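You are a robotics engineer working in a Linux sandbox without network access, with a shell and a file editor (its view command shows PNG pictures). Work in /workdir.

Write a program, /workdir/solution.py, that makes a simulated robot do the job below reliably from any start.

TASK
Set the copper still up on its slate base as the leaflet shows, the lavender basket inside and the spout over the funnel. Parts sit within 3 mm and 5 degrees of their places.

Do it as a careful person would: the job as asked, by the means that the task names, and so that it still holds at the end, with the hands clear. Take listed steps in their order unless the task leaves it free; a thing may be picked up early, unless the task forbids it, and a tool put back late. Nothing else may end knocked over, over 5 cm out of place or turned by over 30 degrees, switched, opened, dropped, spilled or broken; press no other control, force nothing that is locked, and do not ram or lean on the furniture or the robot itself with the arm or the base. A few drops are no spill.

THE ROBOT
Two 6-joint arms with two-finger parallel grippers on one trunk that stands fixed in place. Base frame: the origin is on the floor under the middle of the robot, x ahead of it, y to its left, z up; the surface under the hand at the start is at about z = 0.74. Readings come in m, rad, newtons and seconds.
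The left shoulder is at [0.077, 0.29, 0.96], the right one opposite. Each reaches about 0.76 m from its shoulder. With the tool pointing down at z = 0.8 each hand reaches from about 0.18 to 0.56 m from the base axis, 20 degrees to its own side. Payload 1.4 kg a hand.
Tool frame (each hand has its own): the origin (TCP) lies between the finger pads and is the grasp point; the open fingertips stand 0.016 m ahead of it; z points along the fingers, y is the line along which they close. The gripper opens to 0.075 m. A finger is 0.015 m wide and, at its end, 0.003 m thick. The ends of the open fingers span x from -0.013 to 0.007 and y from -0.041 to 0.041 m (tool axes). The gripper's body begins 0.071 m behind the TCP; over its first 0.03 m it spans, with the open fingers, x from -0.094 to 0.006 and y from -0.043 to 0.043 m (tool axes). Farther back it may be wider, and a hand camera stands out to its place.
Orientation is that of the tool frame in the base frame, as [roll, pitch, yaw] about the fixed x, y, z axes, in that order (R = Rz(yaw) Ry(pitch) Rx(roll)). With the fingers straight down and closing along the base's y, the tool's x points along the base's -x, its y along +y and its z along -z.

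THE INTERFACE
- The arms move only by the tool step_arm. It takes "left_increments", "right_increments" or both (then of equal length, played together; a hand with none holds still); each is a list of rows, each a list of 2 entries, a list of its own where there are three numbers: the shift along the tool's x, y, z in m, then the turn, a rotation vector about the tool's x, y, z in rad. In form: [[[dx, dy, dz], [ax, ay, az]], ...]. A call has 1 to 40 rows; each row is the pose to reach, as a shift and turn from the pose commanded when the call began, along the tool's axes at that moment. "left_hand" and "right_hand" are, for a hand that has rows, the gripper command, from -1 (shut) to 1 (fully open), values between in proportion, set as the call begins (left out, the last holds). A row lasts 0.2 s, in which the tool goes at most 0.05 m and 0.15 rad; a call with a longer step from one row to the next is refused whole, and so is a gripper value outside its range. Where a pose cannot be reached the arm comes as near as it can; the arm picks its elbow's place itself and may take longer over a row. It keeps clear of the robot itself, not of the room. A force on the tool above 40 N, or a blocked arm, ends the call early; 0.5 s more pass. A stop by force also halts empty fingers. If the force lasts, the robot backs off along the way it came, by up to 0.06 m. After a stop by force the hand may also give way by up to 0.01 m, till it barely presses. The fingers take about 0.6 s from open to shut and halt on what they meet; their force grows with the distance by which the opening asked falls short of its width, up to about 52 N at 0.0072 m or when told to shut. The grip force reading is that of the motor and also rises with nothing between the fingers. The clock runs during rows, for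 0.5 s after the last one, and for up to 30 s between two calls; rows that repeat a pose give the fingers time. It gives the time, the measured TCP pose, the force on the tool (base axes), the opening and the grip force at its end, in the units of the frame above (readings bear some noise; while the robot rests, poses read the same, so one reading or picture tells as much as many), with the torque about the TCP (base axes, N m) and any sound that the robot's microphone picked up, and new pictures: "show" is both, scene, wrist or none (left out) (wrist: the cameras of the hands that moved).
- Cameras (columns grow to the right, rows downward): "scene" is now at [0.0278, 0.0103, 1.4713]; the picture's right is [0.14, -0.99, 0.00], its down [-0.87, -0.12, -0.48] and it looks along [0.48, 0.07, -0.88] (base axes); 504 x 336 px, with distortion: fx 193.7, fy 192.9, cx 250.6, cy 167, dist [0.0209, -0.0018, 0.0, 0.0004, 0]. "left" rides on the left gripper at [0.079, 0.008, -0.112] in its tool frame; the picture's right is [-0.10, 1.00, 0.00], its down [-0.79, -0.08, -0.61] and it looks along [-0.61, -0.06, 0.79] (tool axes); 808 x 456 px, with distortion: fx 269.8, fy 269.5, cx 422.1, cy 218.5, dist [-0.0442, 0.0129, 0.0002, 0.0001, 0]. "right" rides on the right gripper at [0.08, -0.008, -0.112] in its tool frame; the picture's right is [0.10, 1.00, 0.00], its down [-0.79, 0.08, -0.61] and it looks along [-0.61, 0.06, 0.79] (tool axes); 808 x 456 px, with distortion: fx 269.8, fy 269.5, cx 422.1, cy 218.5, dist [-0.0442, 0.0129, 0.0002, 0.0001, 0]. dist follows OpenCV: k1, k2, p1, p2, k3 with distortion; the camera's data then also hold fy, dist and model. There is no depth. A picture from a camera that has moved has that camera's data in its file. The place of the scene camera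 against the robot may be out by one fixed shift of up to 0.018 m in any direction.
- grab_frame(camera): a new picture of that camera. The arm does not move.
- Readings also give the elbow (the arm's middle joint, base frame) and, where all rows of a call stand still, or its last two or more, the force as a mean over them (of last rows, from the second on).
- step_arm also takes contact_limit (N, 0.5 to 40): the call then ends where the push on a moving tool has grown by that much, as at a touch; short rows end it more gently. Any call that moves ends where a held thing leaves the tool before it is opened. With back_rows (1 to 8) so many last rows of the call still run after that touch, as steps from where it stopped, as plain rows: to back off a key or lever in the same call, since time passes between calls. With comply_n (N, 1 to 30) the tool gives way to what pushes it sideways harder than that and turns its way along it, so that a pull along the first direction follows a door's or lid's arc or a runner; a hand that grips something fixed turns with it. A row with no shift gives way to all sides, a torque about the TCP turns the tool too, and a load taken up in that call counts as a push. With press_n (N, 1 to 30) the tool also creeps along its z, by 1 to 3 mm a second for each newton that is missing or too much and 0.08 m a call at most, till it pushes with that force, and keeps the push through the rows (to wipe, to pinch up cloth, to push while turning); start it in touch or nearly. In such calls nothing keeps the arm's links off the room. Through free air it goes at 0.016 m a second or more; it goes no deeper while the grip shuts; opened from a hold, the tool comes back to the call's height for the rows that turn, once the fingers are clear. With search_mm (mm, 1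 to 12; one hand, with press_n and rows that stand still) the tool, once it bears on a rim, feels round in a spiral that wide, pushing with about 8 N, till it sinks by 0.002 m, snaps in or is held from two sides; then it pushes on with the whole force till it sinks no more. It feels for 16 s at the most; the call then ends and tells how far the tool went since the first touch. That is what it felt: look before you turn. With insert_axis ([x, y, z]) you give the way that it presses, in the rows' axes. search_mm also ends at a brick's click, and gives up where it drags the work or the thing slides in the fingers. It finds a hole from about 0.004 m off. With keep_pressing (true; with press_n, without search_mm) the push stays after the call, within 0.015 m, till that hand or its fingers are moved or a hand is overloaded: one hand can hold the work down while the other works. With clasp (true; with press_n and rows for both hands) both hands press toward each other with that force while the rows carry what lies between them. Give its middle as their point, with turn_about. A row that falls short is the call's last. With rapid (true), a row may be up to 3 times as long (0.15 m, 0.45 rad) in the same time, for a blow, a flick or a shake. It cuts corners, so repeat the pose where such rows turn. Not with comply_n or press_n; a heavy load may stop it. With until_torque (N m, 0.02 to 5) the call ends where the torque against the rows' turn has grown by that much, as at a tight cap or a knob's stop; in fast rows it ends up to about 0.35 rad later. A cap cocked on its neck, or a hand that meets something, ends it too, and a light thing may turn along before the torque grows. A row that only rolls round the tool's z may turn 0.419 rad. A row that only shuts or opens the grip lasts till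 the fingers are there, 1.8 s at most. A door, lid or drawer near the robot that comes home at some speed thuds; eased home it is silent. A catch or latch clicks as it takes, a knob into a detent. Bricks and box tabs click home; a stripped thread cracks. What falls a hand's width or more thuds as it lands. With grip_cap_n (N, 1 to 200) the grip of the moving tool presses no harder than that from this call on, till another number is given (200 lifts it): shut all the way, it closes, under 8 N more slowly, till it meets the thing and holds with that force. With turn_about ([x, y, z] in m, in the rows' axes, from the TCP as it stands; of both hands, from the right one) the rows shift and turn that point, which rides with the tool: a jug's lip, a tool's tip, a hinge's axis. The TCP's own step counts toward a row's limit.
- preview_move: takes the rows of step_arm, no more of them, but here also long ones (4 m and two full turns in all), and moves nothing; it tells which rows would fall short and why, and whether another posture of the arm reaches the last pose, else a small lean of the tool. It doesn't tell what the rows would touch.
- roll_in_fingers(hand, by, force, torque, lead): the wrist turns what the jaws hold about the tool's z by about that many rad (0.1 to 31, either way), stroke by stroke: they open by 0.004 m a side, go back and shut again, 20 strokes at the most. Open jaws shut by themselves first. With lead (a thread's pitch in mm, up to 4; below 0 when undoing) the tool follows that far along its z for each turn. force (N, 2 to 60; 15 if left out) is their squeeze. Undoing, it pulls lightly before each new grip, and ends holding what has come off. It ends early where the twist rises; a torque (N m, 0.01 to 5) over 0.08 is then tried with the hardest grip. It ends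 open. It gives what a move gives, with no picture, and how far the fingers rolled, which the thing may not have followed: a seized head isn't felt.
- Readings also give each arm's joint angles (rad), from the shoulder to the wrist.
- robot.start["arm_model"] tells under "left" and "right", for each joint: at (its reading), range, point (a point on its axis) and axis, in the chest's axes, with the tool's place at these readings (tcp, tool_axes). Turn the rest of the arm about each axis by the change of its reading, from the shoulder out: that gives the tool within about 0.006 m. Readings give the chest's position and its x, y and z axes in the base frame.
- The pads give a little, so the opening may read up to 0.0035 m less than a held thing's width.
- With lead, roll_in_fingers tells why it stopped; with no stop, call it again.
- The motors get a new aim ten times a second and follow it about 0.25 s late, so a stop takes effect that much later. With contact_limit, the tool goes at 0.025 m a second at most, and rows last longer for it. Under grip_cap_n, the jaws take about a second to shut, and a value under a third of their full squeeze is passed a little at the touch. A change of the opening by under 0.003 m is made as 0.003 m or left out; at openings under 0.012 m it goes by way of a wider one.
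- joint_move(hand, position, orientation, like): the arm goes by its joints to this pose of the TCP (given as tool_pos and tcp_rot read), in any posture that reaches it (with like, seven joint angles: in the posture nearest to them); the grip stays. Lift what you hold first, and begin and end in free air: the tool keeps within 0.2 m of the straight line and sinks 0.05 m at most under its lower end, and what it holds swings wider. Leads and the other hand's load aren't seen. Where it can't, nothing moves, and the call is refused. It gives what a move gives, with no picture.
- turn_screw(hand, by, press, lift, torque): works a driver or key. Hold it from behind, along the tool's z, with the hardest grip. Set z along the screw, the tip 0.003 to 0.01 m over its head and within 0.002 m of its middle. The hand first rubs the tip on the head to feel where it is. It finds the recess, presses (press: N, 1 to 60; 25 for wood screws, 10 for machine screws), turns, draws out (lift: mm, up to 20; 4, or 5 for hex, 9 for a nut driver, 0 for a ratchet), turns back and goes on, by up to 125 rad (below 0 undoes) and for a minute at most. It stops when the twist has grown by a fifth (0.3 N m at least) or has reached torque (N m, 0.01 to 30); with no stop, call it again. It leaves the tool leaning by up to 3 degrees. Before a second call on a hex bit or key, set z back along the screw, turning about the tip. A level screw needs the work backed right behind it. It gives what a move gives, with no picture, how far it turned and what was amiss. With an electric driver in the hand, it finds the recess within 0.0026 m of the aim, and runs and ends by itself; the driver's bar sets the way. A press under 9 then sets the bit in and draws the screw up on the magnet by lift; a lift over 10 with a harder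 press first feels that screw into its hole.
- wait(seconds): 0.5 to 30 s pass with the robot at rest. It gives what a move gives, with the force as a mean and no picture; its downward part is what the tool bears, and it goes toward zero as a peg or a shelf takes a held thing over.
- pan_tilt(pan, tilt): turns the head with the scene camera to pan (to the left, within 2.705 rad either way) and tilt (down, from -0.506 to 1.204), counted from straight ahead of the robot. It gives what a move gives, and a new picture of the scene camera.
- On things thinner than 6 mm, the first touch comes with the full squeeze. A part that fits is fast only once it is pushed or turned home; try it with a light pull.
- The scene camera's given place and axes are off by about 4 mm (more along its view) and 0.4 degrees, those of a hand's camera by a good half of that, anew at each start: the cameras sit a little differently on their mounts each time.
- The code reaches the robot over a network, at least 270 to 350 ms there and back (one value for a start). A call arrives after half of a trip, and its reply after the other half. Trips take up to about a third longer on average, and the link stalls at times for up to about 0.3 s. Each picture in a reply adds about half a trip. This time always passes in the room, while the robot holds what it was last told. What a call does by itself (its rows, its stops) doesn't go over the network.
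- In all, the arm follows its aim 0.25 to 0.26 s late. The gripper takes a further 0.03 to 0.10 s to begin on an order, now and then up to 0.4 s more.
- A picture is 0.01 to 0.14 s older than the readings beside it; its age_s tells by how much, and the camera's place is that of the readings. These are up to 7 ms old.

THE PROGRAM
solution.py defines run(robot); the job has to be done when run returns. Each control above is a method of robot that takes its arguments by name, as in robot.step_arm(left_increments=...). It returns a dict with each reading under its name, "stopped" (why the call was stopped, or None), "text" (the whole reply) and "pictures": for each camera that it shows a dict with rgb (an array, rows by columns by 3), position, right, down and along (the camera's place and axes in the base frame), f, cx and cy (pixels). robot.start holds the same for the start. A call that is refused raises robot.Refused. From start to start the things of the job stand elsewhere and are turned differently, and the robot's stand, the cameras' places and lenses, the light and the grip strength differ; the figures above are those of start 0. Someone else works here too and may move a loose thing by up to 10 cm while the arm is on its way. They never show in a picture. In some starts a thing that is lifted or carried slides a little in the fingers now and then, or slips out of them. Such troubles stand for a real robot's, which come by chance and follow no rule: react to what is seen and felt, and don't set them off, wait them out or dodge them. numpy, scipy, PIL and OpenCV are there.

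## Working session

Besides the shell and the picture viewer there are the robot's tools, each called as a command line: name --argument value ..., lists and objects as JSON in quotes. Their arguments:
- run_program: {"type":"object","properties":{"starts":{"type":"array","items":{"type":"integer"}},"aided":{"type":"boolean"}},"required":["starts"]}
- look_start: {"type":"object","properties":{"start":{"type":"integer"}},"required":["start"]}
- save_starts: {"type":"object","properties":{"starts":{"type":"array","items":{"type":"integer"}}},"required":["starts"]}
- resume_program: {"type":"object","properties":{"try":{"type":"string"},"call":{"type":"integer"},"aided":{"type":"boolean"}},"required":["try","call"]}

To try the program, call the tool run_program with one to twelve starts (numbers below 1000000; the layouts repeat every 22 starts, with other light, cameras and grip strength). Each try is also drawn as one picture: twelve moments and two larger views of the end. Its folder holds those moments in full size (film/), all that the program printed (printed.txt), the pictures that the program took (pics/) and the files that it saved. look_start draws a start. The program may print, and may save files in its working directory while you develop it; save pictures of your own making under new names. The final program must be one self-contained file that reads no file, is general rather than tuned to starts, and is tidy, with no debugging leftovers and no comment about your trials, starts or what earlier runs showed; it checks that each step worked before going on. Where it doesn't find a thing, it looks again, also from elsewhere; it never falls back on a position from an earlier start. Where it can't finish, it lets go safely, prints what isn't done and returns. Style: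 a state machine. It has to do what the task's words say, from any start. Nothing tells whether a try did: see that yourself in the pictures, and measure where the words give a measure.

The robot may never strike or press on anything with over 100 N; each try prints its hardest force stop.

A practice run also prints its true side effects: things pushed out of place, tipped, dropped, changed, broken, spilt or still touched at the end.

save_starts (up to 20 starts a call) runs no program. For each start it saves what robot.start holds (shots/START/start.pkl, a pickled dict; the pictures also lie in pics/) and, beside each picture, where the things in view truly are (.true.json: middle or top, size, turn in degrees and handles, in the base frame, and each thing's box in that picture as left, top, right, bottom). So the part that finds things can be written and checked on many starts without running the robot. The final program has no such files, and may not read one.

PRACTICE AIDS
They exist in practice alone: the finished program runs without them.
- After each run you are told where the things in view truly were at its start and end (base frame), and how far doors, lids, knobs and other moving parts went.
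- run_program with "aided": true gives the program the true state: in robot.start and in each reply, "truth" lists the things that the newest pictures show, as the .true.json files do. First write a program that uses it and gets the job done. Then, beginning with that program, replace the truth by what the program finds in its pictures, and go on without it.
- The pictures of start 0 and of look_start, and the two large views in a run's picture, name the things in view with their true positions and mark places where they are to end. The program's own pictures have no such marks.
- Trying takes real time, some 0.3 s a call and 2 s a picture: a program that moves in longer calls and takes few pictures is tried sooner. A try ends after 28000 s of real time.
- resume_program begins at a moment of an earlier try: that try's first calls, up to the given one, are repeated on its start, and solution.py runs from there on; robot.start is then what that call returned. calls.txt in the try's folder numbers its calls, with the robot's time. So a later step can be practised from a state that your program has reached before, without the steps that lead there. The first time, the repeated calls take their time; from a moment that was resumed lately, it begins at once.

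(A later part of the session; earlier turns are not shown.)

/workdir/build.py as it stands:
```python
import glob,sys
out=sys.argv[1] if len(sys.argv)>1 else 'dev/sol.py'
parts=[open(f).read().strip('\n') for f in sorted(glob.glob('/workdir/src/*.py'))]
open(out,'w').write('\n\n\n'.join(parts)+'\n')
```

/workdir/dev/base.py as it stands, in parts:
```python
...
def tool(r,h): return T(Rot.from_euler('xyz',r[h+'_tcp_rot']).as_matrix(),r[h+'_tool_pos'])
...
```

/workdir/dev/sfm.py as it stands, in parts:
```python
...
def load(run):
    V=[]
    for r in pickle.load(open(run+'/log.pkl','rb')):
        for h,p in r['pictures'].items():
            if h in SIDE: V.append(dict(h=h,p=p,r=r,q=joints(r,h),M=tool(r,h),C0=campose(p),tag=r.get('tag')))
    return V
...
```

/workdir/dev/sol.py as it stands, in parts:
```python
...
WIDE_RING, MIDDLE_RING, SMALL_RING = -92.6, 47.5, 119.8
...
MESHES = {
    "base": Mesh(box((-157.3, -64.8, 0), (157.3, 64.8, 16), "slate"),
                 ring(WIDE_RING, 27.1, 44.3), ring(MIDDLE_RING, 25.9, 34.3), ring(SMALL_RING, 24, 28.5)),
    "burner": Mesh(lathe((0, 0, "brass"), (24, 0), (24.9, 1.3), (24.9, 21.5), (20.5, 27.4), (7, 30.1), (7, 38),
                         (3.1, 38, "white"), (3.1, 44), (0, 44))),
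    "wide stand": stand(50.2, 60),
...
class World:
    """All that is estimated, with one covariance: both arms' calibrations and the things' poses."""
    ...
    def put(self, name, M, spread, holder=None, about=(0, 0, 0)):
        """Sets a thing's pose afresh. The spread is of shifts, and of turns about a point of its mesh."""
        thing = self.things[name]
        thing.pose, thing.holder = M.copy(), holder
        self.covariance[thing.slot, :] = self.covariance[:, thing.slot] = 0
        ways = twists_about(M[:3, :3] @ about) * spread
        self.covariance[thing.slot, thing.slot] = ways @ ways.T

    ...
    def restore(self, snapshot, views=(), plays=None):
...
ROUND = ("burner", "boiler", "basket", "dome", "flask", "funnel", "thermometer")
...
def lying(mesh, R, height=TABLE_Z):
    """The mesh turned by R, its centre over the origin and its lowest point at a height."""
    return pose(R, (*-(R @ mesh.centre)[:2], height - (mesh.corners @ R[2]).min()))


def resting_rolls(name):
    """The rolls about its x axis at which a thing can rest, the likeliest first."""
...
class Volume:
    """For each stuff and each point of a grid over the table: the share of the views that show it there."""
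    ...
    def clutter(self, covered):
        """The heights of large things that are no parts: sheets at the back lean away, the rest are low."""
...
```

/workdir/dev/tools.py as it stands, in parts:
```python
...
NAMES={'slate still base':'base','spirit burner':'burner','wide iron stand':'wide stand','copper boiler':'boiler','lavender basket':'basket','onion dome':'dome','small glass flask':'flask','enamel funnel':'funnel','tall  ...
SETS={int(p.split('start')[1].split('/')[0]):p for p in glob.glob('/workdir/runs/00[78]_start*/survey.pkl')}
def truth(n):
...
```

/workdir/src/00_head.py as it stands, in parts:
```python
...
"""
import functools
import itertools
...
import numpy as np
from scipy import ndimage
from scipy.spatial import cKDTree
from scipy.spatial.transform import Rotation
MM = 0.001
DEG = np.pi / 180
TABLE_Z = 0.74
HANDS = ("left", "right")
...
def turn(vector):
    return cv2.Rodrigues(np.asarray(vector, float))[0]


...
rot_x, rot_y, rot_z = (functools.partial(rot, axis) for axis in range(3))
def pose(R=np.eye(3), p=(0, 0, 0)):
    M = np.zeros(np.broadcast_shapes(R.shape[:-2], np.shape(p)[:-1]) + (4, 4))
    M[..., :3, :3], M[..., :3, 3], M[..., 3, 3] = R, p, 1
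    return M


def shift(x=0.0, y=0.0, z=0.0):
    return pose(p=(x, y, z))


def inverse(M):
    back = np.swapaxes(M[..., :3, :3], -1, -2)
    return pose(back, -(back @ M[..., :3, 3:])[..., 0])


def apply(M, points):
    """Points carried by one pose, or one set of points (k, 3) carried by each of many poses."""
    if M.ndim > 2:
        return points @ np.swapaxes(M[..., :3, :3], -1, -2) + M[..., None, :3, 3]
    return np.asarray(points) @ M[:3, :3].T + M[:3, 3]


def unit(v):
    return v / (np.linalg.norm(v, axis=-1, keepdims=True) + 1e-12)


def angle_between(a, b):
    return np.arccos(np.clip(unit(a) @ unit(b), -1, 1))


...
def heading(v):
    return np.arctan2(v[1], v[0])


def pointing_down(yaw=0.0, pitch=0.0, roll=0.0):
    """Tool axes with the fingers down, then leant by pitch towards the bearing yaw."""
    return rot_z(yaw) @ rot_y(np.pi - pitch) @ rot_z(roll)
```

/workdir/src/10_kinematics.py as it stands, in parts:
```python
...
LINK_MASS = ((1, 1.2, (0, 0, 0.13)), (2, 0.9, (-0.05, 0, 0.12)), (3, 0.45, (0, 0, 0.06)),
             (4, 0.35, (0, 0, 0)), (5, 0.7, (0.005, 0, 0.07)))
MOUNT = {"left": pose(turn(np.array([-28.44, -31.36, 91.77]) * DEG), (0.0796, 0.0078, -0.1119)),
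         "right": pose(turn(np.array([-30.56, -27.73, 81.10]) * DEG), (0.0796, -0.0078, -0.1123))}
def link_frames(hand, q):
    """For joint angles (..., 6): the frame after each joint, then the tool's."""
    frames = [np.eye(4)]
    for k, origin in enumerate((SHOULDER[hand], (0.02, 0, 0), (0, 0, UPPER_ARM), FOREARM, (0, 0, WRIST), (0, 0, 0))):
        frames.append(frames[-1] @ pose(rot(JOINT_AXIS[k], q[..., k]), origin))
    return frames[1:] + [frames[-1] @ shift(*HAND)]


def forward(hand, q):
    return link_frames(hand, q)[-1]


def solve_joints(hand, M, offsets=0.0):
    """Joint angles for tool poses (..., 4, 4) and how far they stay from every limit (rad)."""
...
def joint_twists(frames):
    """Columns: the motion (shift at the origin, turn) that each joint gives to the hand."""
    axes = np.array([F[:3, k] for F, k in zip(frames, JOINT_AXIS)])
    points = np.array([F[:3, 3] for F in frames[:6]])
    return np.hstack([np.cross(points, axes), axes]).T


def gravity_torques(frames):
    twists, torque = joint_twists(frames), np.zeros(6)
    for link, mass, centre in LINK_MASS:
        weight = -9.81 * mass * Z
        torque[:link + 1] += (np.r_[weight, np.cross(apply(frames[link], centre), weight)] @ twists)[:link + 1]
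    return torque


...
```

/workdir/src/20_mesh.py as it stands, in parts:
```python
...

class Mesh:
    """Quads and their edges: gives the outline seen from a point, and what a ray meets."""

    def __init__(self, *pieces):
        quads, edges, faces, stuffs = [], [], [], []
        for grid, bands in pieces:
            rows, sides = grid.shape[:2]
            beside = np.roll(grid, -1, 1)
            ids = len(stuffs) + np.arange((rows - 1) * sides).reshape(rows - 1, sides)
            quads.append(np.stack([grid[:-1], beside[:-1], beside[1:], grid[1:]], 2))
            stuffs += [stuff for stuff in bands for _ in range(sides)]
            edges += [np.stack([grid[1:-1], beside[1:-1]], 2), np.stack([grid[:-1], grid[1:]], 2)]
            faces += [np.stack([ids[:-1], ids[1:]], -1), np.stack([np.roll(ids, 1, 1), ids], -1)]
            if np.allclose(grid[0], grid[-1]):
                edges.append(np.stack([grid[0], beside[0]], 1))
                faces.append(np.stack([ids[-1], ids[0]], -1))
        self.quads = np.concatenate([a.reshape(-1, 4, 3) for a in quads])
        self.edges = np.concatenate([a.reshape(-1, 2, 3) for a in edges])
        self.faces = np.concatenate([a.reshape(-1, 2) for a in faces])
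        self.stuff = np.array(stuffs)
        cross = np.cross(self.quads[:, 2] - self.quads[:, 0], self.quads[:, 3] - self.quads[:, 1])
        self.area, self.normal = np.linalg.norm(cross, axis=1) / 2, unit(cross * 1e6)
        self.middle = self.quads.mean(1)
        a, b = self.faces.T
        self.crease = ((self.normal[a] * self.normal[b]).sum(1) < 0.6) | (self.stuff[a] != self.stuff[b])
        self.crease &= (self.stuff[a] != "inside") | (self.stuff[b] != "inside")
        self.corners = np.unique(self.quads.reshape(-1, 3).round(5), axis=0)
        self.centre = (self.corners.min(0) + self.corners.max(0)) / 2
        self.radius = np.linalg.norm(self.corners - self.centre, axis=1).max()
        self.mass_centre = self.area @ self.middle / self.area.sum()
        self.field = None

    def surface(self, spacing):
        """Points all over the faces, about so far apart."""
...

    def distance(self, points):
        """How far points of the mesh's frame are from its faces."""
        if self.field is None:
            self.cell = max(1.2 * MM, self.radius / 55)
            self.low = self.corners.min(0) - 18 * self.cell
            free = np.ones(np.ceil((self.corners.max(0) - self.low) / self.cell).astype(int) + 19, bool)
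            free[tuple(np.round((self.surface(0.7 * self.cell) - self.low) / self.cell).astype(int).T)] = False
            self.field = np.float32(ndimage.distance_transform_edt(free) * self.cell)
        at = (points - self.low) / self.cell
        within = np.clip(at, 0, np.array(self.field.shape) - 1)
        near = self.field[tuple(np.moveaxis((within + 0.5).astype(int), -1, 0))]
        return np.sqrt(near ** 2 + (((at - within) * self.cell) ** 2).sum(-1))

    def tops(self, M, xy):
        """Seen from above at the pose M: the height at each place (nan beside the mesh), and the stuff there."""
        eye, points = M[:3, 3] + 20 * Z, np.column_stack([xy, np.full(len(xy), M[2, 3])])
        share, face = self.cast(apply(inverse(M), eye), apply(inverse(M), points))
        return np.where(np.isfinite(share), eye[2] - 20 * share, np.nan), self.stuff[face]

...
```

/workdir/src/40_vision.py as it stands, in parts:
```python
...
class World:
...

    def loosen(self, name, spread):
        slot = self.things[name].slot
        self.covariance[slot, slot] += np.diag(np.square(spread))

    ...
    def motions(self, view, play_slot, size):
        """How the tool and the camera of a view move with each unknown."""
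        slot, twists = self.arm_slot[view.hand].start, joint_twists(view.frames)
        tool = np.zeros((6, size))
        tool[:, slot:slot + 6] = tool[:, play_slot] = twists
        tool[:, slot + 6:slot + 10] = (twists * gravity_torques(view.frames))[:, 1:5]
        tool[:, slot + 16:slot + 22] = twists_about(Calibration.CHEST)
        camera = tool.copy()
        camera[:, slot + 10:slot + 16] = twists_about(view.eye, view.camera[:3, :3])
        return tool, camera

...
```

```bash
cd /workdir && python - <<'E'
import re
p='src/20_mesh.py'; s=open(p).read()
a=s.index('    def distance(self, points):'); b=s.index('    def tops(')
s=s[:a]+'''    @functools.cached_property
    def distance(self):
        return Field(self.surface(1.4 * MM), 2 * MM, 24 * MM)

    @functools.cached_property
    def spheres(self):
        """A rough cover of the faces: rows of x, y, z and radius."""
        points = self.surface(max(np.sqrt(self.area.sum() / 110), 7 * MM))
        return np.column_stack([points, np.full(len(points), 2 * MM)])

'''+s[b:]
s=s.replace("        self.field = None\n","")
s=s.replace('''class Mesh:
''','''class Field:
    """Tells the distance from any points to the nearest of a fixed set."""

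    def __init__(self, points, cell, border):
        self.points, self.cell, self.low = np.float32(points), cell, np.float32(points.min(0) - border)
        index = np.full(np.ceil((points.max(0) + border - self.low) / cell).astype(int) + 1, -1, np.int32)
        index[tuple(np.round((points - self.low) / cell).astype(int).T)] = np.arange(len(points))
        self.nearest = index[tuple(ndimage.distance_transform_edt(index < 0, return_distances=False, return_indices=True))]

    def __call__(self, points):
        at = np.clip(((points - self.low) / self.cell + 0.5).astype(int), 0, np.array(self.nearest.shape) - 1)
        return np.linalg.norm(points - self.points[self.nearest[at[..., 0], at[..., 1], at[..., 2]]], axis=-1)


class Mesh:
''')
open(p,'w').write(s)

p='src/10_kinematics.py'; s=open(p).read()
a=s.index('def gravity_torques'); 
s=s[:a]+'''def weight_torques(frames, masses):
    """The joint torques of weights, given as rows of link, mass and place on that link."""
    twists, torque = joint_twists(frames), np.zeros(6)
    for link, mass, centre in masses:
        weight = -9.81 * mass * Z
        torque[:link + 1] += (np.r_[weight, np.cross(apply(frames[link], centre), weight)] @ twists)[:link + 1]
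    return torque


class Calibration:
    """How an arm truly stands against its readings.

    The values are joint offsets (6), sag per torque (4), the camera's seat (6), the shoulder's seat (6)
    and the mass in the hand. The play is what the latest picture showed beyond these.
    """

    USUAL = np.r_[np.array([0, 0.45, -0.65, 0.5, 0, 0, 0.04, 0.025, 0.48, 1.29]) * DEG,
                  [0] * 8, -1.5 * MM, 0, -0.7 * DEG, 0, 0]
    SPREAD = np.r_[np.array([1.0, 0.5, 0.7, 2.7, 1.8, 3.7, 0.03, 0.04, 0.17, 0.25]) * DEG,
                   np.array([1.6, 1.6, 4.5]) * MM, [0.22 * DEG] * 3, [1.5 * MM] * 3, [0.05 * DEG] * 3, 1e-3]
    TRUNK_SPREAD = np.array([0, 0, 1.5 * MM, 0.35 * DEG, 0.45 * DEG, 0])
    PLAY = np.array([0.08, 0.05, 0.06, 0.1, 0.1, 0.12]) * DEG
    CHEST = np.array([0, 0, 0.96])

    def __init__(self, hand):
        self.hand = hand
        self.values = self.USUAL.copy()
        self.play = np.zeros(6)

    def softness(self):
        return np.r_[0, self.values[6:10], 0]

    def torques(self, frames):
        return weight_torques(frames, LINK_MASS + ((6, self.values[22], (0, 0, 0.02)),))

    def error(self, q):
        return self.values[:6] + self.softness() * self.torques(link_frames(self.hand, q))

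    def seat(self):
        return pose(turn(self.values[19:22]), self.CHEST + self.values[16:19]) @ shift(*-self.CHEST)

    def mount(self):
        return MOUNT[self.hand] @ pose(turn(self.values[13:16]), self.values[10:13])

    def frames(self, q, play):
        """The true link frames at the joint readings q."""
        return self.seat() @ np.array(link_frames(self.hand, q + self.error(q) + play))

    def solve(self, M):
        """The true joint angles for true tool poses, and the margin of their readings to the limits."""
        return solve_joints(self.hand, inverse(self.seat()) @ M, self.values[:6])

    def joints_for(self, M):
        """The joint readings at which the tool truly has the pose M."""
        q = self.solve(M)[0] - self.play
        return q - self.error(q - self.error(q))
'''
open(p,'w').write(s)

p='src/40_vision.py'; s=open(p).read()
s=s.replace('''        tool[:, slot + 6:slot + 10] = (twists * gravity_torques(view.frames))[:, 1:5]
''','''        tool[:, slot + 6:slot + 10] = (twists * view.calibration.torques(view.frames))[:, 1:5]
        tool[:, slot + 22] = twists @ (view.calibration.softness() * weight_torques(view.frames, [(6, 1, (0, 0, 0.02))]))
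''')
s=s.replace('''    def loosen(self, name, spread):''','''    def set_load(self, hand, mass, spread):
        slot = self.arm_slot[hand].start + 22
        self.arms[hand].values[22] = mass
        self.covariance[slot, :] = self.covariance[:, slot] = 0
        self.covariance[slot, slot] = spread ** 2

    def loosen(self, name, spread):''')
open(p,'w').write(s)
E
cat > src/60_room.py <<'E'
# ---------------------------------------------------------------- room for the arms

def finger_spheres():
    """Rows of x, y, z and radius that fill the finger on the +y side of a shut hand."""
    levels, fronts, thicknesses, backs = np.transpose([(z, b[0], c[1], d) for z, _, b, c, d in FINGER_SECTIONS])
    rows, z = [], levels[-1] - 1.4
    while z > -55:
        front, radius, back = (np.interp(z, levels, row) for row in (fronts, thicknesses / 2, backs))
        count = int((front - back) / max(1.9 * radius, 4)) + 1
        rows += [(x, radius, z, radius) for x in np.linspace(back + radius, front - radius, count)]
        z -= max(1.5 * radius, 4)
    return np.array(rows) * MM


FINGER_SPHERES = finger_spheres()
HAND_SPHERES = MM * np.array(
    [(x, y, z, 18) for x in (-82, -55, -28, -2) for y in (-32, -11, 11, 32) for z in (-75, -92)]
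    + [(-44, 0, z, 38) for z in (-115, -145, -175, -200)] + [(83, 0, -120, 30), (52, 0, -120, 20), (22, 0, -115, 20)])
LINK_SPHERES = {3: MM * np.array([(0, 0, z, 50) for z in (0, 37, 74)]),
                2: MM * np.array([(0, 0, 0, 58)] + [(-60, 0, z, 52) for z in (10, 60, 110, 160, 205)]),
                1: MM * np.array([(0, 0, z, 58) for z in (130, 200)])}
FAR = 60 * MM


def finger_points(gaps, spheres=FINGER_SPHERES):
    """In the tool frame, for each gap: the centres of both fingers' spheres; and their radii."""
    one = spheres[:, :3] + np.multiply.outer(np.asarray(gaps) / 2, Y)[..., None, :]
    return np.concatenate([one, one * (1, -1, 1)], -2), np.tile(spheres[:, 3], 2)


def body(calibration, tools, gaps, rough=False):
    """An arm as spheres at each of many tool poses: centres, radii, and how many of them are the fingers'."""
    fingers, radii = finger_points(gaps, FINGER_SPHERES[::4] + (0, 0, 0, 1.5 * MM) if rough else FINGER_SPHERES)
    frames = link_frames(calibration.hand, calibration.solve(tools)[0])
    centres = [apply(tools, fingers), apply(tools, HAND_SPHERES[:, :3])]
    centres += [apply(calibration.seat() @ frames[k], spheres[:, :3]) for k, spheres in LINK_SPHERES.items()]
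    others = [spheres[:, 3] for spheres in (HAND_SPHERES, *LINK_SPHERES.values())]
    return np.concatenate(centres, 1), np.concatenate([radii, *others]), len(radii)


def other(hand):
    return HANDS[1 - HANDS.index(hand)]


class Room:
    """What an arm has to keep clear of: table, wall, trunk, clutter, the known things and the other arm."""

    TRUNK = np.array([0.09, 0.16])

    def __init__(self, world):
        self.world = world
        self.near_edge, self.right_edge = 0.15, -0.25
        self.clutter = None
        self.bodies = {}

    def set_clutter(self, heights):
        cells = np.argwhere(heights[::2, ::2, None] > np.arange(0, 0.3, 2 * Volume.CELL)) * 2 * Volume.CELL
        self.clutter = Field(cells + (*TABLE_AREA[0], TABLE_Z), 2 * Volume.CELL, FAR) if len(cells) else None

    def set_arm(self, hand, tool, gap):
        centres, radii, _ = body(self.world.arms[hand], tool[None], [gap])
        self.bodies[hand] = np.float32(centres[0]), np.float32(radii)

    def distances(self, points, radii, skip=(), beside=None):
        """From spheres to all but the table and the things to skip; beside names an arm that is in the way."""
        points, radii = np.float32(points), np.broadcast_to(np.float32(radii), points.shape[:-1])
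        wall = min(-0.45, self.right_edge - 0.17) - 0.05
        trunk = np.linalg.norm(np.maximum(np.abs(points[..., :2]) - self.TRUNK, 0), axis=-1)
        distance = np.minimum(np.minimum(points[..., 1] - wall, trunk), FAR + radii)
        if self.clutter is not None:
            distance = np.minimum(distance, self.clutter(points) - 3 * MM)
        for thing in self.world.things.values():
            if thing.pose is not None and thing.holder is None and thing.name not in skip:
                corners = apply(thing.pose, thing.mesh.corners)
                near = within_box(points, distance, corners.min(0), corners.max(0))
                found = thing.mesh.distance(apply(inverse(thing.pose), points[near]))
                distance[near] = np.minimum(distance[near], found)
        if beside in self.bodies:
            centres, sizes = self.bodies[beside]
            near = within_box(points, distance, (centres - sizes[:, None]).min(0), (centres + sizes[:, None]).max(0))
            for group in (sizes < 6 * MM, (sizes >= 6 * MM) & (sizes < 25 * MM), sizes >= 25 * MM):
                found, k = cKDTree(centres[group]).query(points[near])
                distance[near] = np.minimum(distance[near], found - sizes[group][k])
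        return distance - radii

    def clearances(self, hand, tools, gaps, skip=(), load=None, rough=False):
        """For each tool pose: fingers to the table, fingers and load to all else, the rest of the arm to all."""
        centres, radii, count = body(self.world.arms[hand], tools, np.broadcast_to(gaps, len(tools)), rough)
        if load is not None:
            centres, radii = np.concatenate([apply(tools, load[:, :3]), centres], 1), np.r_[load[:, 3], radii]
            count += len(load)
        height, distance = centres[..., 2] - radii - TABLE_Z, self.distances(centres, radii, skip, other(hand))
        return np.column_stack([height[:, :count].min(1), distance[:, :count].min(1),
                                np.minimum(height, distance)[:, count:].min(1)])

    def path(self, hand, start, goal, gap, load=None, skip=()):
        """Tool poses from start to goal with the clearance at each, or None. A load is carried low."""
        best = None
        for lanes in ((4,) if load is not None else (0, 4)):
            tools, ends = self.lattice(hand, start, goal, lanes)
            shape, tools = tools.shape[:3], tools.reshape(-1, 4, 4)
            margin, clearance = self.world.arms[hand].solve(tools)[1], np.full(len(tools), -1.0)
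            reached = margin > min(0.04, *margin[ends] - 0.01)
            clearance[reached] = self.clearances(hand, tools[reached], gap, skip, load, rough=True).min(1)
            wanted = 40 * MM if load is None else 28 * MM
            toll = 1 + 30 * np.maximum(1 - clearance / wanted, 0) ** 3 + 20 * np.maximum(0.2 - margin, 0)
            if load is not None:
                toll += 12 * (tools[:, 2, 3] - tools[:, 2, 3].min())
            least = min(8 * MM, *clearance[ends] - 1.5 * MM)
            route = cheapest_route(tools, np.where(reached & (clearance > least), toll, np.inf), shape, *ends)
            if route is not None:
                best = smoothed(tools[route]), clearance[route]
                if clearance[route].min() > min(20 * MM, *clearance[ends] - 3 * MM):
                    break
        return best

    def lattice(self, hand, start, goal, lanes):
        """Tool poses by progress, lane and height between two poses, and the indices of these two."""
        calibration, (a, b) = self.world.arms[hand], (start[:3, 3], goal[:3, 3])
        q0, q1 = calibration.solve(np.array([start, goal]))[0]
        count = int(max(np.linalg.norm((b - a)[:2]) / 0.016, np.abs(q1 - q0).max() / 0.12)) + 3
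        progress = np.linspace(0, 1, count)[:, None]
        R = (calibration.seat() @ forward(hand, q0 + progress * (q1 - q0)))[:, :3, :3]
        low, high = sorted((a[2], b[2]))
        heights = np.r_[np.linspace(low, high, int((high - low) / 0.018) + 2), np.arange(high + 0.016, max(high + 0.1, 1.13), 0.018)]
        aside = np.arange(-lanes, lanes + 1)[:, None] * 0.028 * unit(np.cross(Z, b - a + 1e-6 * X))
        places = ((a + progress * (b - a))[:, None] + aside)[:, :, None] * (1, 1, 0) + heights[:, None] * Z
        ends = [(k, lanes, np.abs(heights - z).argmin()) for k, z in ((0, a[2]), (count - 1, b[2]))]
        return pose(R[:, None, None], places), np.ravel_multi_index(np.transpose(ends), places.shape[:3])


def within_box(points, reach, low, high):
    outside = np.maximum(np.abs(points - np.float32(high + low) / 2) - np.float32(high - low) / 2, 0)
    return np.square(outside) @ np.ones(3, np.float32) < np.square(np.maximum(reach, 1e-3))


def cheapest_route(tools, toll, shape, first, last):
    """The indices of the cheapest way through a lattice of poses, or None."""
    cells = np.argwhere(np.isfinite(toll).reshape(shape))
    sources, targets = [], []
    for step in itertools.product((0, 1), (-1, 0, 1), (-1, 0, 1)):
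        inside = ((cells + step >= 0) & (cells + step < shape)).all(1) & any(step)
        sources.append(np.ravel_multi_index(cells[inside].T, shape))
        targets.append(np.ravel_multi_index((cells[inside] + step).T, shape))
    i, j = np.concatenate(sources), np.concatenate(targets)
    length = np.linalg.norm(tools[i, :3] * (0.05, 0.05, 0.05, 1) - tools[j, :3] * (0.05, 0.05, 0.05, 1), axis=(1, 2))
    cost = (length + 1e-6) * (toll[i] + toll[j])
    graph = sparse.csr_matrix((cost[np.isfinite(cost)], (i[np.isfinite(cost)], j[np.isfinite(cost)])), (len(toll),) * 2)
    before, route = sparse.csgraph.dijkstra(graph, indices=first, return_predecessors=True)[1], [last]
    while route[-1] != first:
        route.append(before[route[-1]])
        if route[-1] < 0:
            return None
    return route[::-1]


def smoothed(tools):
    tools = tools.copy()
    tools[1:-1, :3, 3] = (tools[:-2, :3, 3] + 3 * tools[1:-1, :3, 3] + tools[2:, :3, 3]) / 5
    return tools
E
sed -i 's/^from scipy import ndimage/from scipy import ndimage, sparse/' src/00_head.py; python -c "
from scipy import sparse; import scipy; print(scipy.__version__, sparse.csgraph.dijkstra)"; python --version
```

```text
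1.16.1 <cyfunction dijkstra at 0x7f243a5722c0>
Python 3.13.15
```

```bash
cd /workdir && cat > src/65_plan.py <<'E'
# ---------------------------------------------------------------- grasps and moves

SPINS = np.arange(0, 360, 15) * DEG
FINGERTIP = np.array([-1.5, 0, 14.8]) * MM
FULL_GAP = 75 * MM
STANDOFF = 38 * MM
GRASP = np.dtype([("tool", float, (4, 4)), ("point", float, 3), ("width", float), ("gap", float), ("cost", float)])
Move = collections.namedtuple("Move", "cost hand grasp goal onto")


def back(distance):
    return shift(z=-distance)


def band(frames, width, depths, tilts, cost=0.0, square=0):
    """Grasps across a width (mm), closing along the y of each frame; the tips pass its origin by a depth.

    They lean from its z by the tilts (degrees); those that lean by `square` are the surest.
    """
    rows = []
    for depth, tilt, room in itertools.product(depths, tilts, (9, 5)):
        row = np.zeros(len(frames), GRASP)
        row["tool"] = frames @ pose(rot_y(np.pi - tilt * DEG)) @ shift(*depth * MM * Z - FINGERTIP)
        row["point"], row["width"], row["gap"] = frames[:, :3, 3], width * MM, min((width + 2 * room) * MM, FULL_GAP)
        row["cost"] = cost + ((abs(tilt) - square) / 30) ** 2 + (max(depths) - depth) / 2
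        rows.append(row)
    return rows


def around(z, width, depths, cost=0.0, most=100, square=0):
    return band(shift(z=z * MM) @ pose(rot_z(SPINS)), width, depths, range(-most, most + 1, 10), cost, square)


def hoop(radius, z):
    return [row for side in (1, -1) for row in band(
        pose(rot_z(SPINS)) @ pose(rot_z(side * np.pi / 2), (radius * MM, 0, z * MM)), 4.1, (10,), range(-40, 41, 10))]


def along_pipe():
    slope = np.arctan2(19.1, 133)
    return [row for x in (42, 60, 78, 96, 114) for row in band(
        pose(rot_y(np.pi / 2 + slope), (x * MM, 0, (25 - (x - 7) * np.tan(slope)) * MM)) @ pose(rot_z(SPINS)),
        12, (9, 6), (-115, -90, -65, 65, 90, 115), ((x - 62) / 40) ** 2, 90)]


BANDS = {"burner": lambda: around(17, 49.8, (4.5, 3)), "wide stand": lambda: hoop(48.15, 53.5),
         "boiler": lambda: around(70, 57.6, (6, 4.5, 3)), "basket": lambda: around(50.5, 13.8, (7, 5)),
         "dome": lambda: around(73.5, 23, (7.5, 5)), "flask": lambda: around(23, 44, (8, 6)) + around(49, 23, (5,), 1),
         "funnel": lambda: around(29.5, 40.4, (7, 5)), "tall stand": lambda: hoop(38.15, 83.5),
         "pot": lambda: around(79, 23, (10, 6)), "pipe": along_pipe,
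         "thermometer": lambda: around(45, 11.8, (5, 3.5), most=130, square=60)}


def tightness(clearance, usual, least):
    return np.where(clearance > least, np.square(usual / np.maximum(clearance, least)), np.inf)


@functools.cache
def grasps(name):
    """A table of grasps: a row for each kind, a column for each spin. The part itself may be in the way."""
    table = np.array(BANDS[name]())
    tools, distance = table["tool"].reshape(-1, 4, 4), MESHES[name].distance
    fingers, radii = finger_points(table["gap"].ravel())
    near = np.min([(distance(apply(tools @ back(d), fingers)) - radii).min(1) for d in (0, 8 * MM, 16 * MM)], 0)
    far = (distance(apply(tools, HAND_SPHERES[:, :3])) - HAND_SPHERES[:, 3]).min(1)
    table["cost"] += (tightness(near, 3.5 * MM, 1.2 * MM) + tightness(far, 6 * MM, 2 * MM)).reshape(table.shape)
    return table[np.isfinite(table["cost"]).any(1)]


def alike_spins(name):
    """Which spins of a grasp are the same by the part's symmetry."""
    period = 1 if name in ROUND else len(SPINS) // 4 if "stand" in name else len(SPINS)
    return np.subtract.outer(np.arange(len(SPINS)), np.arange(len(SPINS))) % period == 0


def above_table(tools, gaps):
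    fingers, radii = finger_points(gaps, FINGER_SPHERES[::4])
    return (((apply(tools, fingers)[..., 2] - radii).min(-1) > TABLE_Z)
            & ((apply(tools, HAND_SPHERES[:, :3])[..., 2] - HAND_SPHERES[:, 3]).min(-1) > TABLE_Z))


class Planner:
    """Chooses hand and grasp. Where one grasp can't serve both ends, the part goes by the table or the other hand."""

    STOPOVER_COST = 8.0

    def __init__(self, world, room):
        self.world, self.room = world, room

    def strain(self, hand, tools):
        """The cost of reaching tool poses, with the ways to them and up from them."""
        stops = (tools, tools @ back(STANDOFF), shift(z=50 * MM) @ tools)
        margin = np.min([self.world.arms[hand].solve(M)[1] for M in stops], 0)
        return np.where(margin > 0.05, np.square(np.maximum(0.3 - margin, 0) / 0.12), np.inf)

    def rate(self, hand, name, M, table):
        """For each grasp of a table, the cost of holding the part so at the pose M."""
        tools = M @ table["tool"]
        cost = np.where(np.isfinite(table["cost"]) & above_table(tools, table["gap"]), self.strain(hand, tools), np.inf)
        least = np.full(cost.shape + (3,), np.inf)
        for rise, retreat in ((0, 0), (0, 15 * MM), (0, STANDOFF), (25 * MM, 0), (50 * MM, 0)):
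            left = np.isfinite(cost) & (least[..., 1:].min(-1) > MM)
            if left.any():
                stops = shift(z=rise) @ tools[left] @ back(retreat)
                least[left] = np.minimum(least[left], self.room.clearances(hand, stops, table["gap"][left], [name]))
        return (cost + tightness(least[..., 0] + 2 * MM, 4 * MM, 2.5 * MM) + tightness(least[..., 1], 4 * MM, 1.5 * MM)
                + tightness(least[..., 2], 12 * MM, 3 * MM))

    def direct(self, hand, name, seat, pick, put):
        table, solve = grasps(name), self.world.arms[hand].solve
        q0, q1 = (solve(M @ table["tool"])[0] for M in (self.world.things[name].pose, seat))
        cost = (table["cost"] + pick)[:, :, None] + put[:, None] + np.where(alike_spins(name), 0, np.inf)
        cost += 0.3 * np.abs(q0[:, :, None] - q1[:, None])[..., 3:].sum(-1)
        kind, i, j = np.unravel_index(cost.argmin(), cost.shape)
        return Move(cost[kind, i, j], hand, table[kind, i], seat @ pose(rot_z(SPINS[j] - SPINS[i])), "seat")

    def choose(self, name, seat, hands=HANDS, stopovers=True):
        """The best next move of a part towards its seat, or None."""
        table, M = grasps(name), self.world.things[name].pose
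        picks = {hand: self.rate(hand, name, M, table) for hand in hands}
        puts = {hand: self.rate(hand, name, seat, table) for hand in hands}
        moves = [self.direct(hand, name, seat, picks[hand], puts[hand]) for hand in hands]
        if stopovers and min(move.cost for move in moves) > 2 * self.STOPOVER_COST:
            firsts = {hand: (table["cost"] + picks[hand]).ravel() for hand in hands}
            seconds = {hand: (table["cost"] + np.where(alike_spins(name), puts[hand][:, None], np.inf).min(-1)).ravel()
                       for hand in hands}
            for onto, poses in self.stopovers(name):
                moves += self.by_way_of(name, onto, poses, firsts, seconds)
        best = min(moves, key=lambda move: move.cost)
        return best if np.isfinite(best.cost) else None

    def stopovers(self, name):
        """Sets of poses, each alike but for place and yaw, in which a part can wait for a new grasp."""
        mesh, yaws = MESHES[name], pose(rot_z(SPINS[::2]))
        spots = np.mgrid[self.room.near_edge + mesh.radius + 0.01:0.58:0.02,
                         self.room.right_edge + mesh.radius + 0.01:0.5:0.02, TABLE_Z + 0.01:1].reshape(3, -1).T
        free = self.room.distances(spots, mesh.radius - 5 * MM, [name])
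        spots, chosen = spots[np.argsort(-free, kind="stable")][:(free > 5 * MM).sum()] * (1, 1, 0), []
        for spot in spots:
            if all(np.linalg.norm(spot - earlier) > 0.055 for earlier in chosen):
                chosen.append(spot)
        for roll in resting_rolls(name)[:{"pipe": 0, "funnel": 2}.get(name, 1)] if chosen else ():
            yield "table", (pose(p=chosen)[:, None] @ yaws @ lying(mesh, rot_x(roll))).reshape(-1, 4, 4)
        if name == "pipe":
            spots = np.mgrid[0.28:0.5:0.07, -0.24:0.37:0.08, 0:1].reshape(3, -1).T
            for roll, height in itertools.product((0, 30 * DEG, -30 * DEG), (0.86, 0.94)):
                poses = (pose(p=spots)[:, None] @ yaws @ lying(mesh, rot_x(roll), height)).reshape(-1, 4, 4)
                free = self.room.distances(apply(poses, mesh.spheres[:, :3]), 0, [name]).min(1)
                yield "air", poses[free > 50 * MM]

    def by_way_of(self, name, onto, poses, firsts, seconds):
        """Moves to the best of some stopover poses, each with the cost of the whole way to the seat."""
        table, moves = grasps(name).ravel(), []
        if not len(poses):
            return moves
        level = above_table(poses[0] @ table["tool"], table["gap"])
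        for giver, taker in itertools.product(HANDS, HANDS):
            a, b = (cheapest(np.where(level, cost, np.inf), 90) for cost in (firsts[giver], seconds[taker]))
            if not len(a) or not len(b) or (onto == "air" and giver == taker):
                continue
            first = firsts[giver][a] + self.strain(giver, poses[:, None] @ table["tool"][a])
            second = seconds[taker][b] + self.strain(taker, poses[:, None] @ table["tool"][b])
            crowding = hands_crowding(table[a], table[b]) if onto == "air" else np.zeros((len(a), len(b)))
            total = first + (np.float32(second)[:, None] + np.float32(crowding)).min(-1)
            for k in cheapest(total.min(1), 4):
                i = total[k].argmin()
                grasp, parked = table[a[i]], dict(self.room.bodies)
                cost = firsts[giver][a[i]] + self.rate(giver, name, poses[k], table[a[i:i + 1]])[0]
                if onto == "air":
                    self.room.set_arm(giver, poses[k] @ grasp["tool"], grasp["gap"])
                cost += (seconds[taker][b] + self.rate(taker, name, poses[k], table[b])).min()
                self.room.bodies = parked
                moves.append(Move(cost + self.STOPOVER_COST, giver, grasp, poses[k], onto))
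        return moves

    def lookouts(self, hand, target, gap, load=None):
        """Tool poses from which the hand's camera has a free view of a point, and their costs."""
        yaw, pitch, roll, distance = np.random.default_rng(0).uniform(
            (-2.2, -0.2, -1.9, 0.11), (2.2, 1.0, 1.9, 0.22), (600, 4)).T
        tools = pose(pointing_down(yaw, pitch, roll), target) @ pose(p=-distance[:, None] * Z)
        margin = self.world.arms[hand].solve(tools)[1]
        tools, distance = tools[margin > 0.12], distance[margin > 0.12]
        if not len(tools):
            return tools, distance
        clearance = self.room.clearances(hand, tools, gap, load=load, rough=True).min(1)
        eyes = (tools @ MOUNT[hand])[:, :3, 3]
        sight = target + np.linspace(0.25, 0.8, 12)[:, None] * (eyes - target)[:, None]
        hidden = self.room.distances(sight, 0, beside=other(hand)).min(1) < 15 * MM
        return tools, 10 * distance + 3 * hidden + tightness(clearance, 50 * MM, 25 * MM)


def cheapest(costs, count):
    order = np.argsort(costs, kind="stable")[:count]
    return order[np.isfinite(costs[order])]


def hands_crowding(firsts, seconds):
    """The cost of two hands holding one part at once, for each pair of grasps."""
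    def spheres(table):
        fingers, radii = finger_points(table["gap"], FINGER_SPHERES[::6])
        centres = np.concatenate([apply(table["tool"], fingers), apply(table["tool"], HAND_SPHERES[::3, :3])], 1)
        return centres, np.r_[radii, HAND_SPHERES[::3, 3]]

    (a, radii), (b, _) = spheres(firsts), spheres(seconds)
    gaps = [(cdist(b.reshape(-1, 3), one) - radii).min(1).reshape(b.shape[:2]) - radii for one in a]
    return tightness(np.min(gaps, -1), 25 * MM, 10 * MM)


# ---------------------------------------------------------------- the leaflet

def on_base(ring, height, yaw=0):
    return pose(rot_z(yaw * DEG), (ring * MM, 0, height * MM))


Seat = collections.namedtuple("Seat", "pose support depth")
SEATS = {  # in the leaflet's order: the pose on the base, what carries the part, and how deep it enters
    "burner": Seat(on_base(WIDE_RING, 16), "base", 9 * MM),
    "wide stand": Seat(on_base(WIDE_RING, 16, 45), "base", 9 * MM),
    "boiler": Seat(on_base(WIDE_RING, 68.5), "wide stand", 7.5 * MM),
    "basket": Seat(on_base(WIDE_RING, 111.8), "boiler", 34 * MM),
    "dome": Seat(on_base(WIDE_RING, 130.5), "boiler", 17 * MM),
    "flask": Seat(on_base(SMALL_RING, 16), "base", 9 * MM),
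    "funnel": Seat(on_base(SMALL_RING, 56), "flask", 15 * MM),
    "tall stand": Seat(on_base(MIDDLE_RING, 16, 45), "base", 9 * MM),
    "pot": Seat(on_base(MIDDLE_RING, 98.5), "tall stand", 7.5 * MM),
    "pipe": Seat(on_base(WIDE_RING, 213.5), "dome", 13 * MM),
    "thermometer": Seat(on_base(WIDE_RING, 239.5), "pipe", 14 * MM)}
E
sed -i 's/^import functools/import collections\nimport functools/; s/^from scipy.spatial import cKDTree/from scipy.spatial import cKDTree\nfrom scipy.spatial.distance import cdist/' src/00_head.py
python build.py
cat > tmp/plan1.py <<'E'
from tools import *
PARK={'left':pose(pointing_down(30*DEG),(0.22,0.42,1.02)),'right':pose(pointing_down(0),(0.2,-0.32,1.02))}
def level_spin(w,m):
    t=w.things[m]
    if m in ROUND and angle_between(t.pose[:3,2],Z)>5*DEG: t.pose=t.pose@pose(rot_z(heading(t.pose[2,:2])))
for n in map(int,sys.argv[1:]):
    w=World(); snap,_=pickle.load(open(f'tmp/found{n}.pkl','rb')); H,bare,ed=pickle.load(open(f'tmp/room{n}.pkl','rb'))
    w.restore(snap); r=Room(w); r.near_edge,r.right_edge=ed; r.set_clutter(H); P=Planner(w,r)
    print('==',n,np.array(ed)); 
    for m,s in SEATS.items():
        if w.things[m].pose is None: print(m,'missing'); w.things[m].pose=w.things['base'].pose@s.pose; continue
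        for h in HANDS: r.set_arm(h,PARK[h],0.03)
        hands=HANDS
        for k in range(3):
            t=time.time(); level_spin(w,m); seat=w.things['base'].pose@s.pose
            mv=P.choose(m,seat,hands,k==0); t1=time.time()-t
            if mv is None: print(m,'NO PLAN'); break
            A=w.things[m].pose@mv.grasp['tool']; B=mv.goal@mv.grasp['tool']; g=mv.grasp['gap']; t=time.time()
            load=MESHES[m].spheres.copy(); load[:,:3]=apply(inverse(mv.grasp['tool']),load[:,:3])
            p1=r.path(mv.hand,PARK[mv.hand],A@back(STANDOFF),g)
            p2=r.path(mv.hand,shift(z=.03)@A,shift(z=s.depth+.014)@B,mv.grasp['width'],load,[m])
            f=lambda p:'NONE' if p is None else 'n%d c%.0f z%.0f'%(len(p[0]),p[1].min()*1e3,(p[0][:,2,3].max()-max(p[0][0,2,3],p[0][-1,2,3]))*1e3)
            tl=0 if p2 is None else max(angle_between((M@inverse(mv.grasp['tool']))[:3,2],Z) for M in p2[0])/DEG
            print('%-11s %s %-5s cost %4.1f g%.1f gap%.0f lean %.0f/%.0f | %s | %s tilt %.0f| %.1f+%.1fs'%(m,mv.hand[0],mv.onto,mv.cost,mv.grasp['cost'],(g-mv.grasp['width'])*1e3,angle_between(A[:3,2],-Z)/DEG,angle_between(B[:3,2],-Z)/DEG,f(p1),f(p2),tl,t1,time.time()-t),mv.goal[:3,3] if mv.onto!='seat' else '')
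            w.things[m].pose=mv.goal
            if mv.onto=='seat': break
            if mv.onto=='air': r.set_arm(mv.hand,B,g); hands=[other(mv.hand)]
        w.things[m].pose=seat
E
sed -i 's/^SETS={int/SETS={int/' dev/tools.py; time ./py tmp/find.py 0 2 4 6 8 11 > tmp/f1.txt & time ./py tmp/find.py 13 15 17 19 21 31 > tmp/f2.txt; wait; cat tmp/f1.txt tmp/f2.txt; ./py tmp/plan1.py 0 19
```

```text
0|bloc#1 0.91/0.74 e2|20s
2|15s
4|16s
6|pipe#12 1.13/0.68 e1|18s
8|bloc#1 1.12/0.87 e1|funn#7 1.09/0.74 e1|18s
11|pot MISSING#1 0.71/0.71 e968|17s
13|19s
15|18s
17|16s
19|pot#1 1.09/0.47 e10|16s
21|bloc#2 1.17/0.89 e2|18s
31|15s
== 0 [ 0.27 -0.32]
burner      l seat  cost  4.4 g1.9 gap18 lean 30/30 | n22 c20 z0 | n19 c13 z16 tilt 0| 1.0+0.2s 
wide stand  l seat  cost  1.1 g0.7 gap18 lean 20/20 | n16 c21 z0 | n29 c12 z70 tilt 1| 0.2+0.2s 
boiler      l seat  cost  2.3 g2.0 gap17 lean 30/30 | n25 c24 z0 | n24 c12 z16 tilt 0| 0.4+0.2s 
basket      l seat  cost  3.6 g3.0 gap18 lean 40/40 | n16 c25 z0 | n24 c13 z16 tilt 0| 0.4+0.4s 
dome        l seat  cost  2.6 g2.2 gap18 lean 40/40 | n22 c21 z0 | n16 c12 z34 tilt 0| 0.4+0.2s 
flask       r seat  cost  1.3 g0.3 gap18 lean 10/10 | n18 c18 z0 | n22 c12 z16 tilt 0| 0.7+0.2s 
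funnel      r seat  cost  1.3 g0.3 gap18 lean 10/10 | n21 c26 z0 | n14 c13 z13 tilt 1| 0.6+0.1s 
tall stand  r seat  cost  1.1 g0.4 gap18 lean 10/10 | n10 c22 z0 | n20 c10 z16 tilt 1| 0.3+0.2s 
pot         r seat  cost  1.8 g1.2 gap18 lean 30/30 | n30 c18 z0 | n27 c12 z16 tilt 0| 0.3+0.2s 
pipe        r seat  cost  0.6 g0.2 gap18 lean 46/45 | n25 c26 z0 | n14 c13 z13 tilt 2| 0.4+0.2s 
thermometer NO PLAN
== 19 [ 0.26 -0.41]
burner      l seat  cost  1.8 g0.2 gap18 lean 0/0 | n19 c26 z0 | n14 c13 z16 tilt 0| 0.4+0.1s 
wide stand  l seat  cost  0.8 g0.3 gap18 lean 10/10 | n15 c22 z0 | n20 c12 z52 tilt 1| 0.3+0.1s 
boiler      l seat  cost  1.0 g0.7 gap17 lean 10/10 | n24 c25 z0 | n17 c12 z16 tilt 0| 0.4+0.1s 
basket      l seat  cost  2.2 g1.9 gap18 lean 30/30 | n31 c24 z0 | n14 c13 z16 tilt 0| 0.2+0.2s 
dome        l seat  cost  2.7 g2.2 gap18 lean 40/40 | n34 c21 z0 | n16 c12 z34 tilt 0| 0.2+0.1s 
flask       r seat  cost  0.8 g0.2 gap18 lean 0/0 | n18 c18 z0 | n12 c12 z16 tilt 0| 0.6+0.1s 
funnel      r seat  cost  0.7 g0.2 gap18 lean 0/0 | n13 c27 z0 | n13 c13 z13 tilt 0| 0.4+0.1s 
tall stand  r seat  cost  0.8 g0.4 gap18 lean 10/10 | n16 c22 z0 | n21 c10 z16 tilt 1| 0.2+0.2s 
pot         r seat  cost  4.7 g2.9 gap18 lean 50/50 | n31 c18 z0 | n23 c12 z16 tilt 18| 0.2+0.2s 
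pipe NO PLAN
thermometer r seat  cost  6.0 g1.9 gap18 lean 4/100 | n21 c14 z0 | n19 c12 z0 tilt 96| 0.2+0.2s 
real	1m52.917s
user	1m51.045s
sys	0m0.865s

real	1m56.319s
user	1m54.253s
sys	0m0.972s
```

```bash
cd /workdir && cat > tmp/plan2.py <<'E'
from tools import *
exec(open('tmp/plan1.py').read().split('for n in map')[0])
def setup(n,m):
    w=World(); snap,_=pickle.load(open(f'tmp/found{n}.pkl','rb')); H,bare,ed=pickle.load(open(f'tmp/room{n}.pkl','rb'))
    w.restore(snap); r=Room(w); r.near_edge,r.right_edge=ed; r.set_clutter(H); P=Planner(w,r)
    for k,s in SEATS.items():
        if k==m: break
        w.things[k].pose=w.things['base'].pose@s.pose
    for h in HANDS: r.set_arm(h,PARK[h],0.03)
    level_spin(w,m); return w,r,P,w.things['base'].pose@SEATS[m].pose
if __name__=='__main__':
  for n,m in ((0,'thermometer'),(19,'pipe')):
    w,r,P,seat=setup(n,m); T=grasps(m); M=w.things[m].pose; print(m,M[:3,3],apply(M,MESHES[m].corners)[:,2].min()-.74, 'clutter',r.clutter(np.float32(w.things[m].centre())))
    for h in HANDS:
        a=P.rate(h,m,M,T); b=P.rate(h,m,seat,T); ok=above_table(M@T['tool'],T['gap'])&np.isfinite(T['cost']); st=np.isfinite(P.strain(h,M@T['tool']))
        print(h,T.shape,'level',ok.sum(),'reach',(ok&st).sum(),'pick',np.isfinite(a).sum(),'put',np.isfinite(b).sum())
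        if (ok&st).any():
            c=r.clearances(h,M@T['tool'][ok&st],T['gap'][ok&st],[m]); print(np.percentile(c*1e3,(10,50,90,100),axis=0).T)
        tl=np.degrees(np.arctan2(np.hypot(T['tool'][:,0,0,2],T['tool'][:,0,1,2]),-T['tool'][:,0,2,2]))*np.sign(T['tool'][:,0,0,2])
        if m!='pipe': print(' pick tilts',np.unique(tl[np.isfinite(a).any(1)].round()),'put',np.unique(tl[np.isfinite(b).any(1)].round()))
E
./py tmp/plan2.py
```

```text
thermometer [ 0.5  -0.18  0.75] -0.0011937708699295557 clutter 0.22866127
left (108, 24) level 74 reach 2 pick 0 put 122
[[ -1.64  -1.64  -1.64  -1.64]
 [ 16.93  18.2   19.47  19.78]
 [-10.01 -10.01 -10.01 -10.01]]
 pick tilts [] put [-70.  50.  60.  70.  80.  90. 100.]
right (108, 24) level 74 reach 30 pick 14 put 116
[[-2.13 -0.1   2.29  2.75]
 [18.45 23.36 27.46 30.22]
 [20.21 41.31 55.65 60.  ]]
 pick tilts [-110. -100.  -90.  -80.] put [ 50.  60.  70.  80.  90. 100.]
pipe [ 0.63 -0.17  0.75] -0.00069167244547097 clutter 0.06755129
left (120, 24) level 180 reach 0 pick 0 put 213
right (120, 24) level 180 reach 0 pick 0 put 250
```

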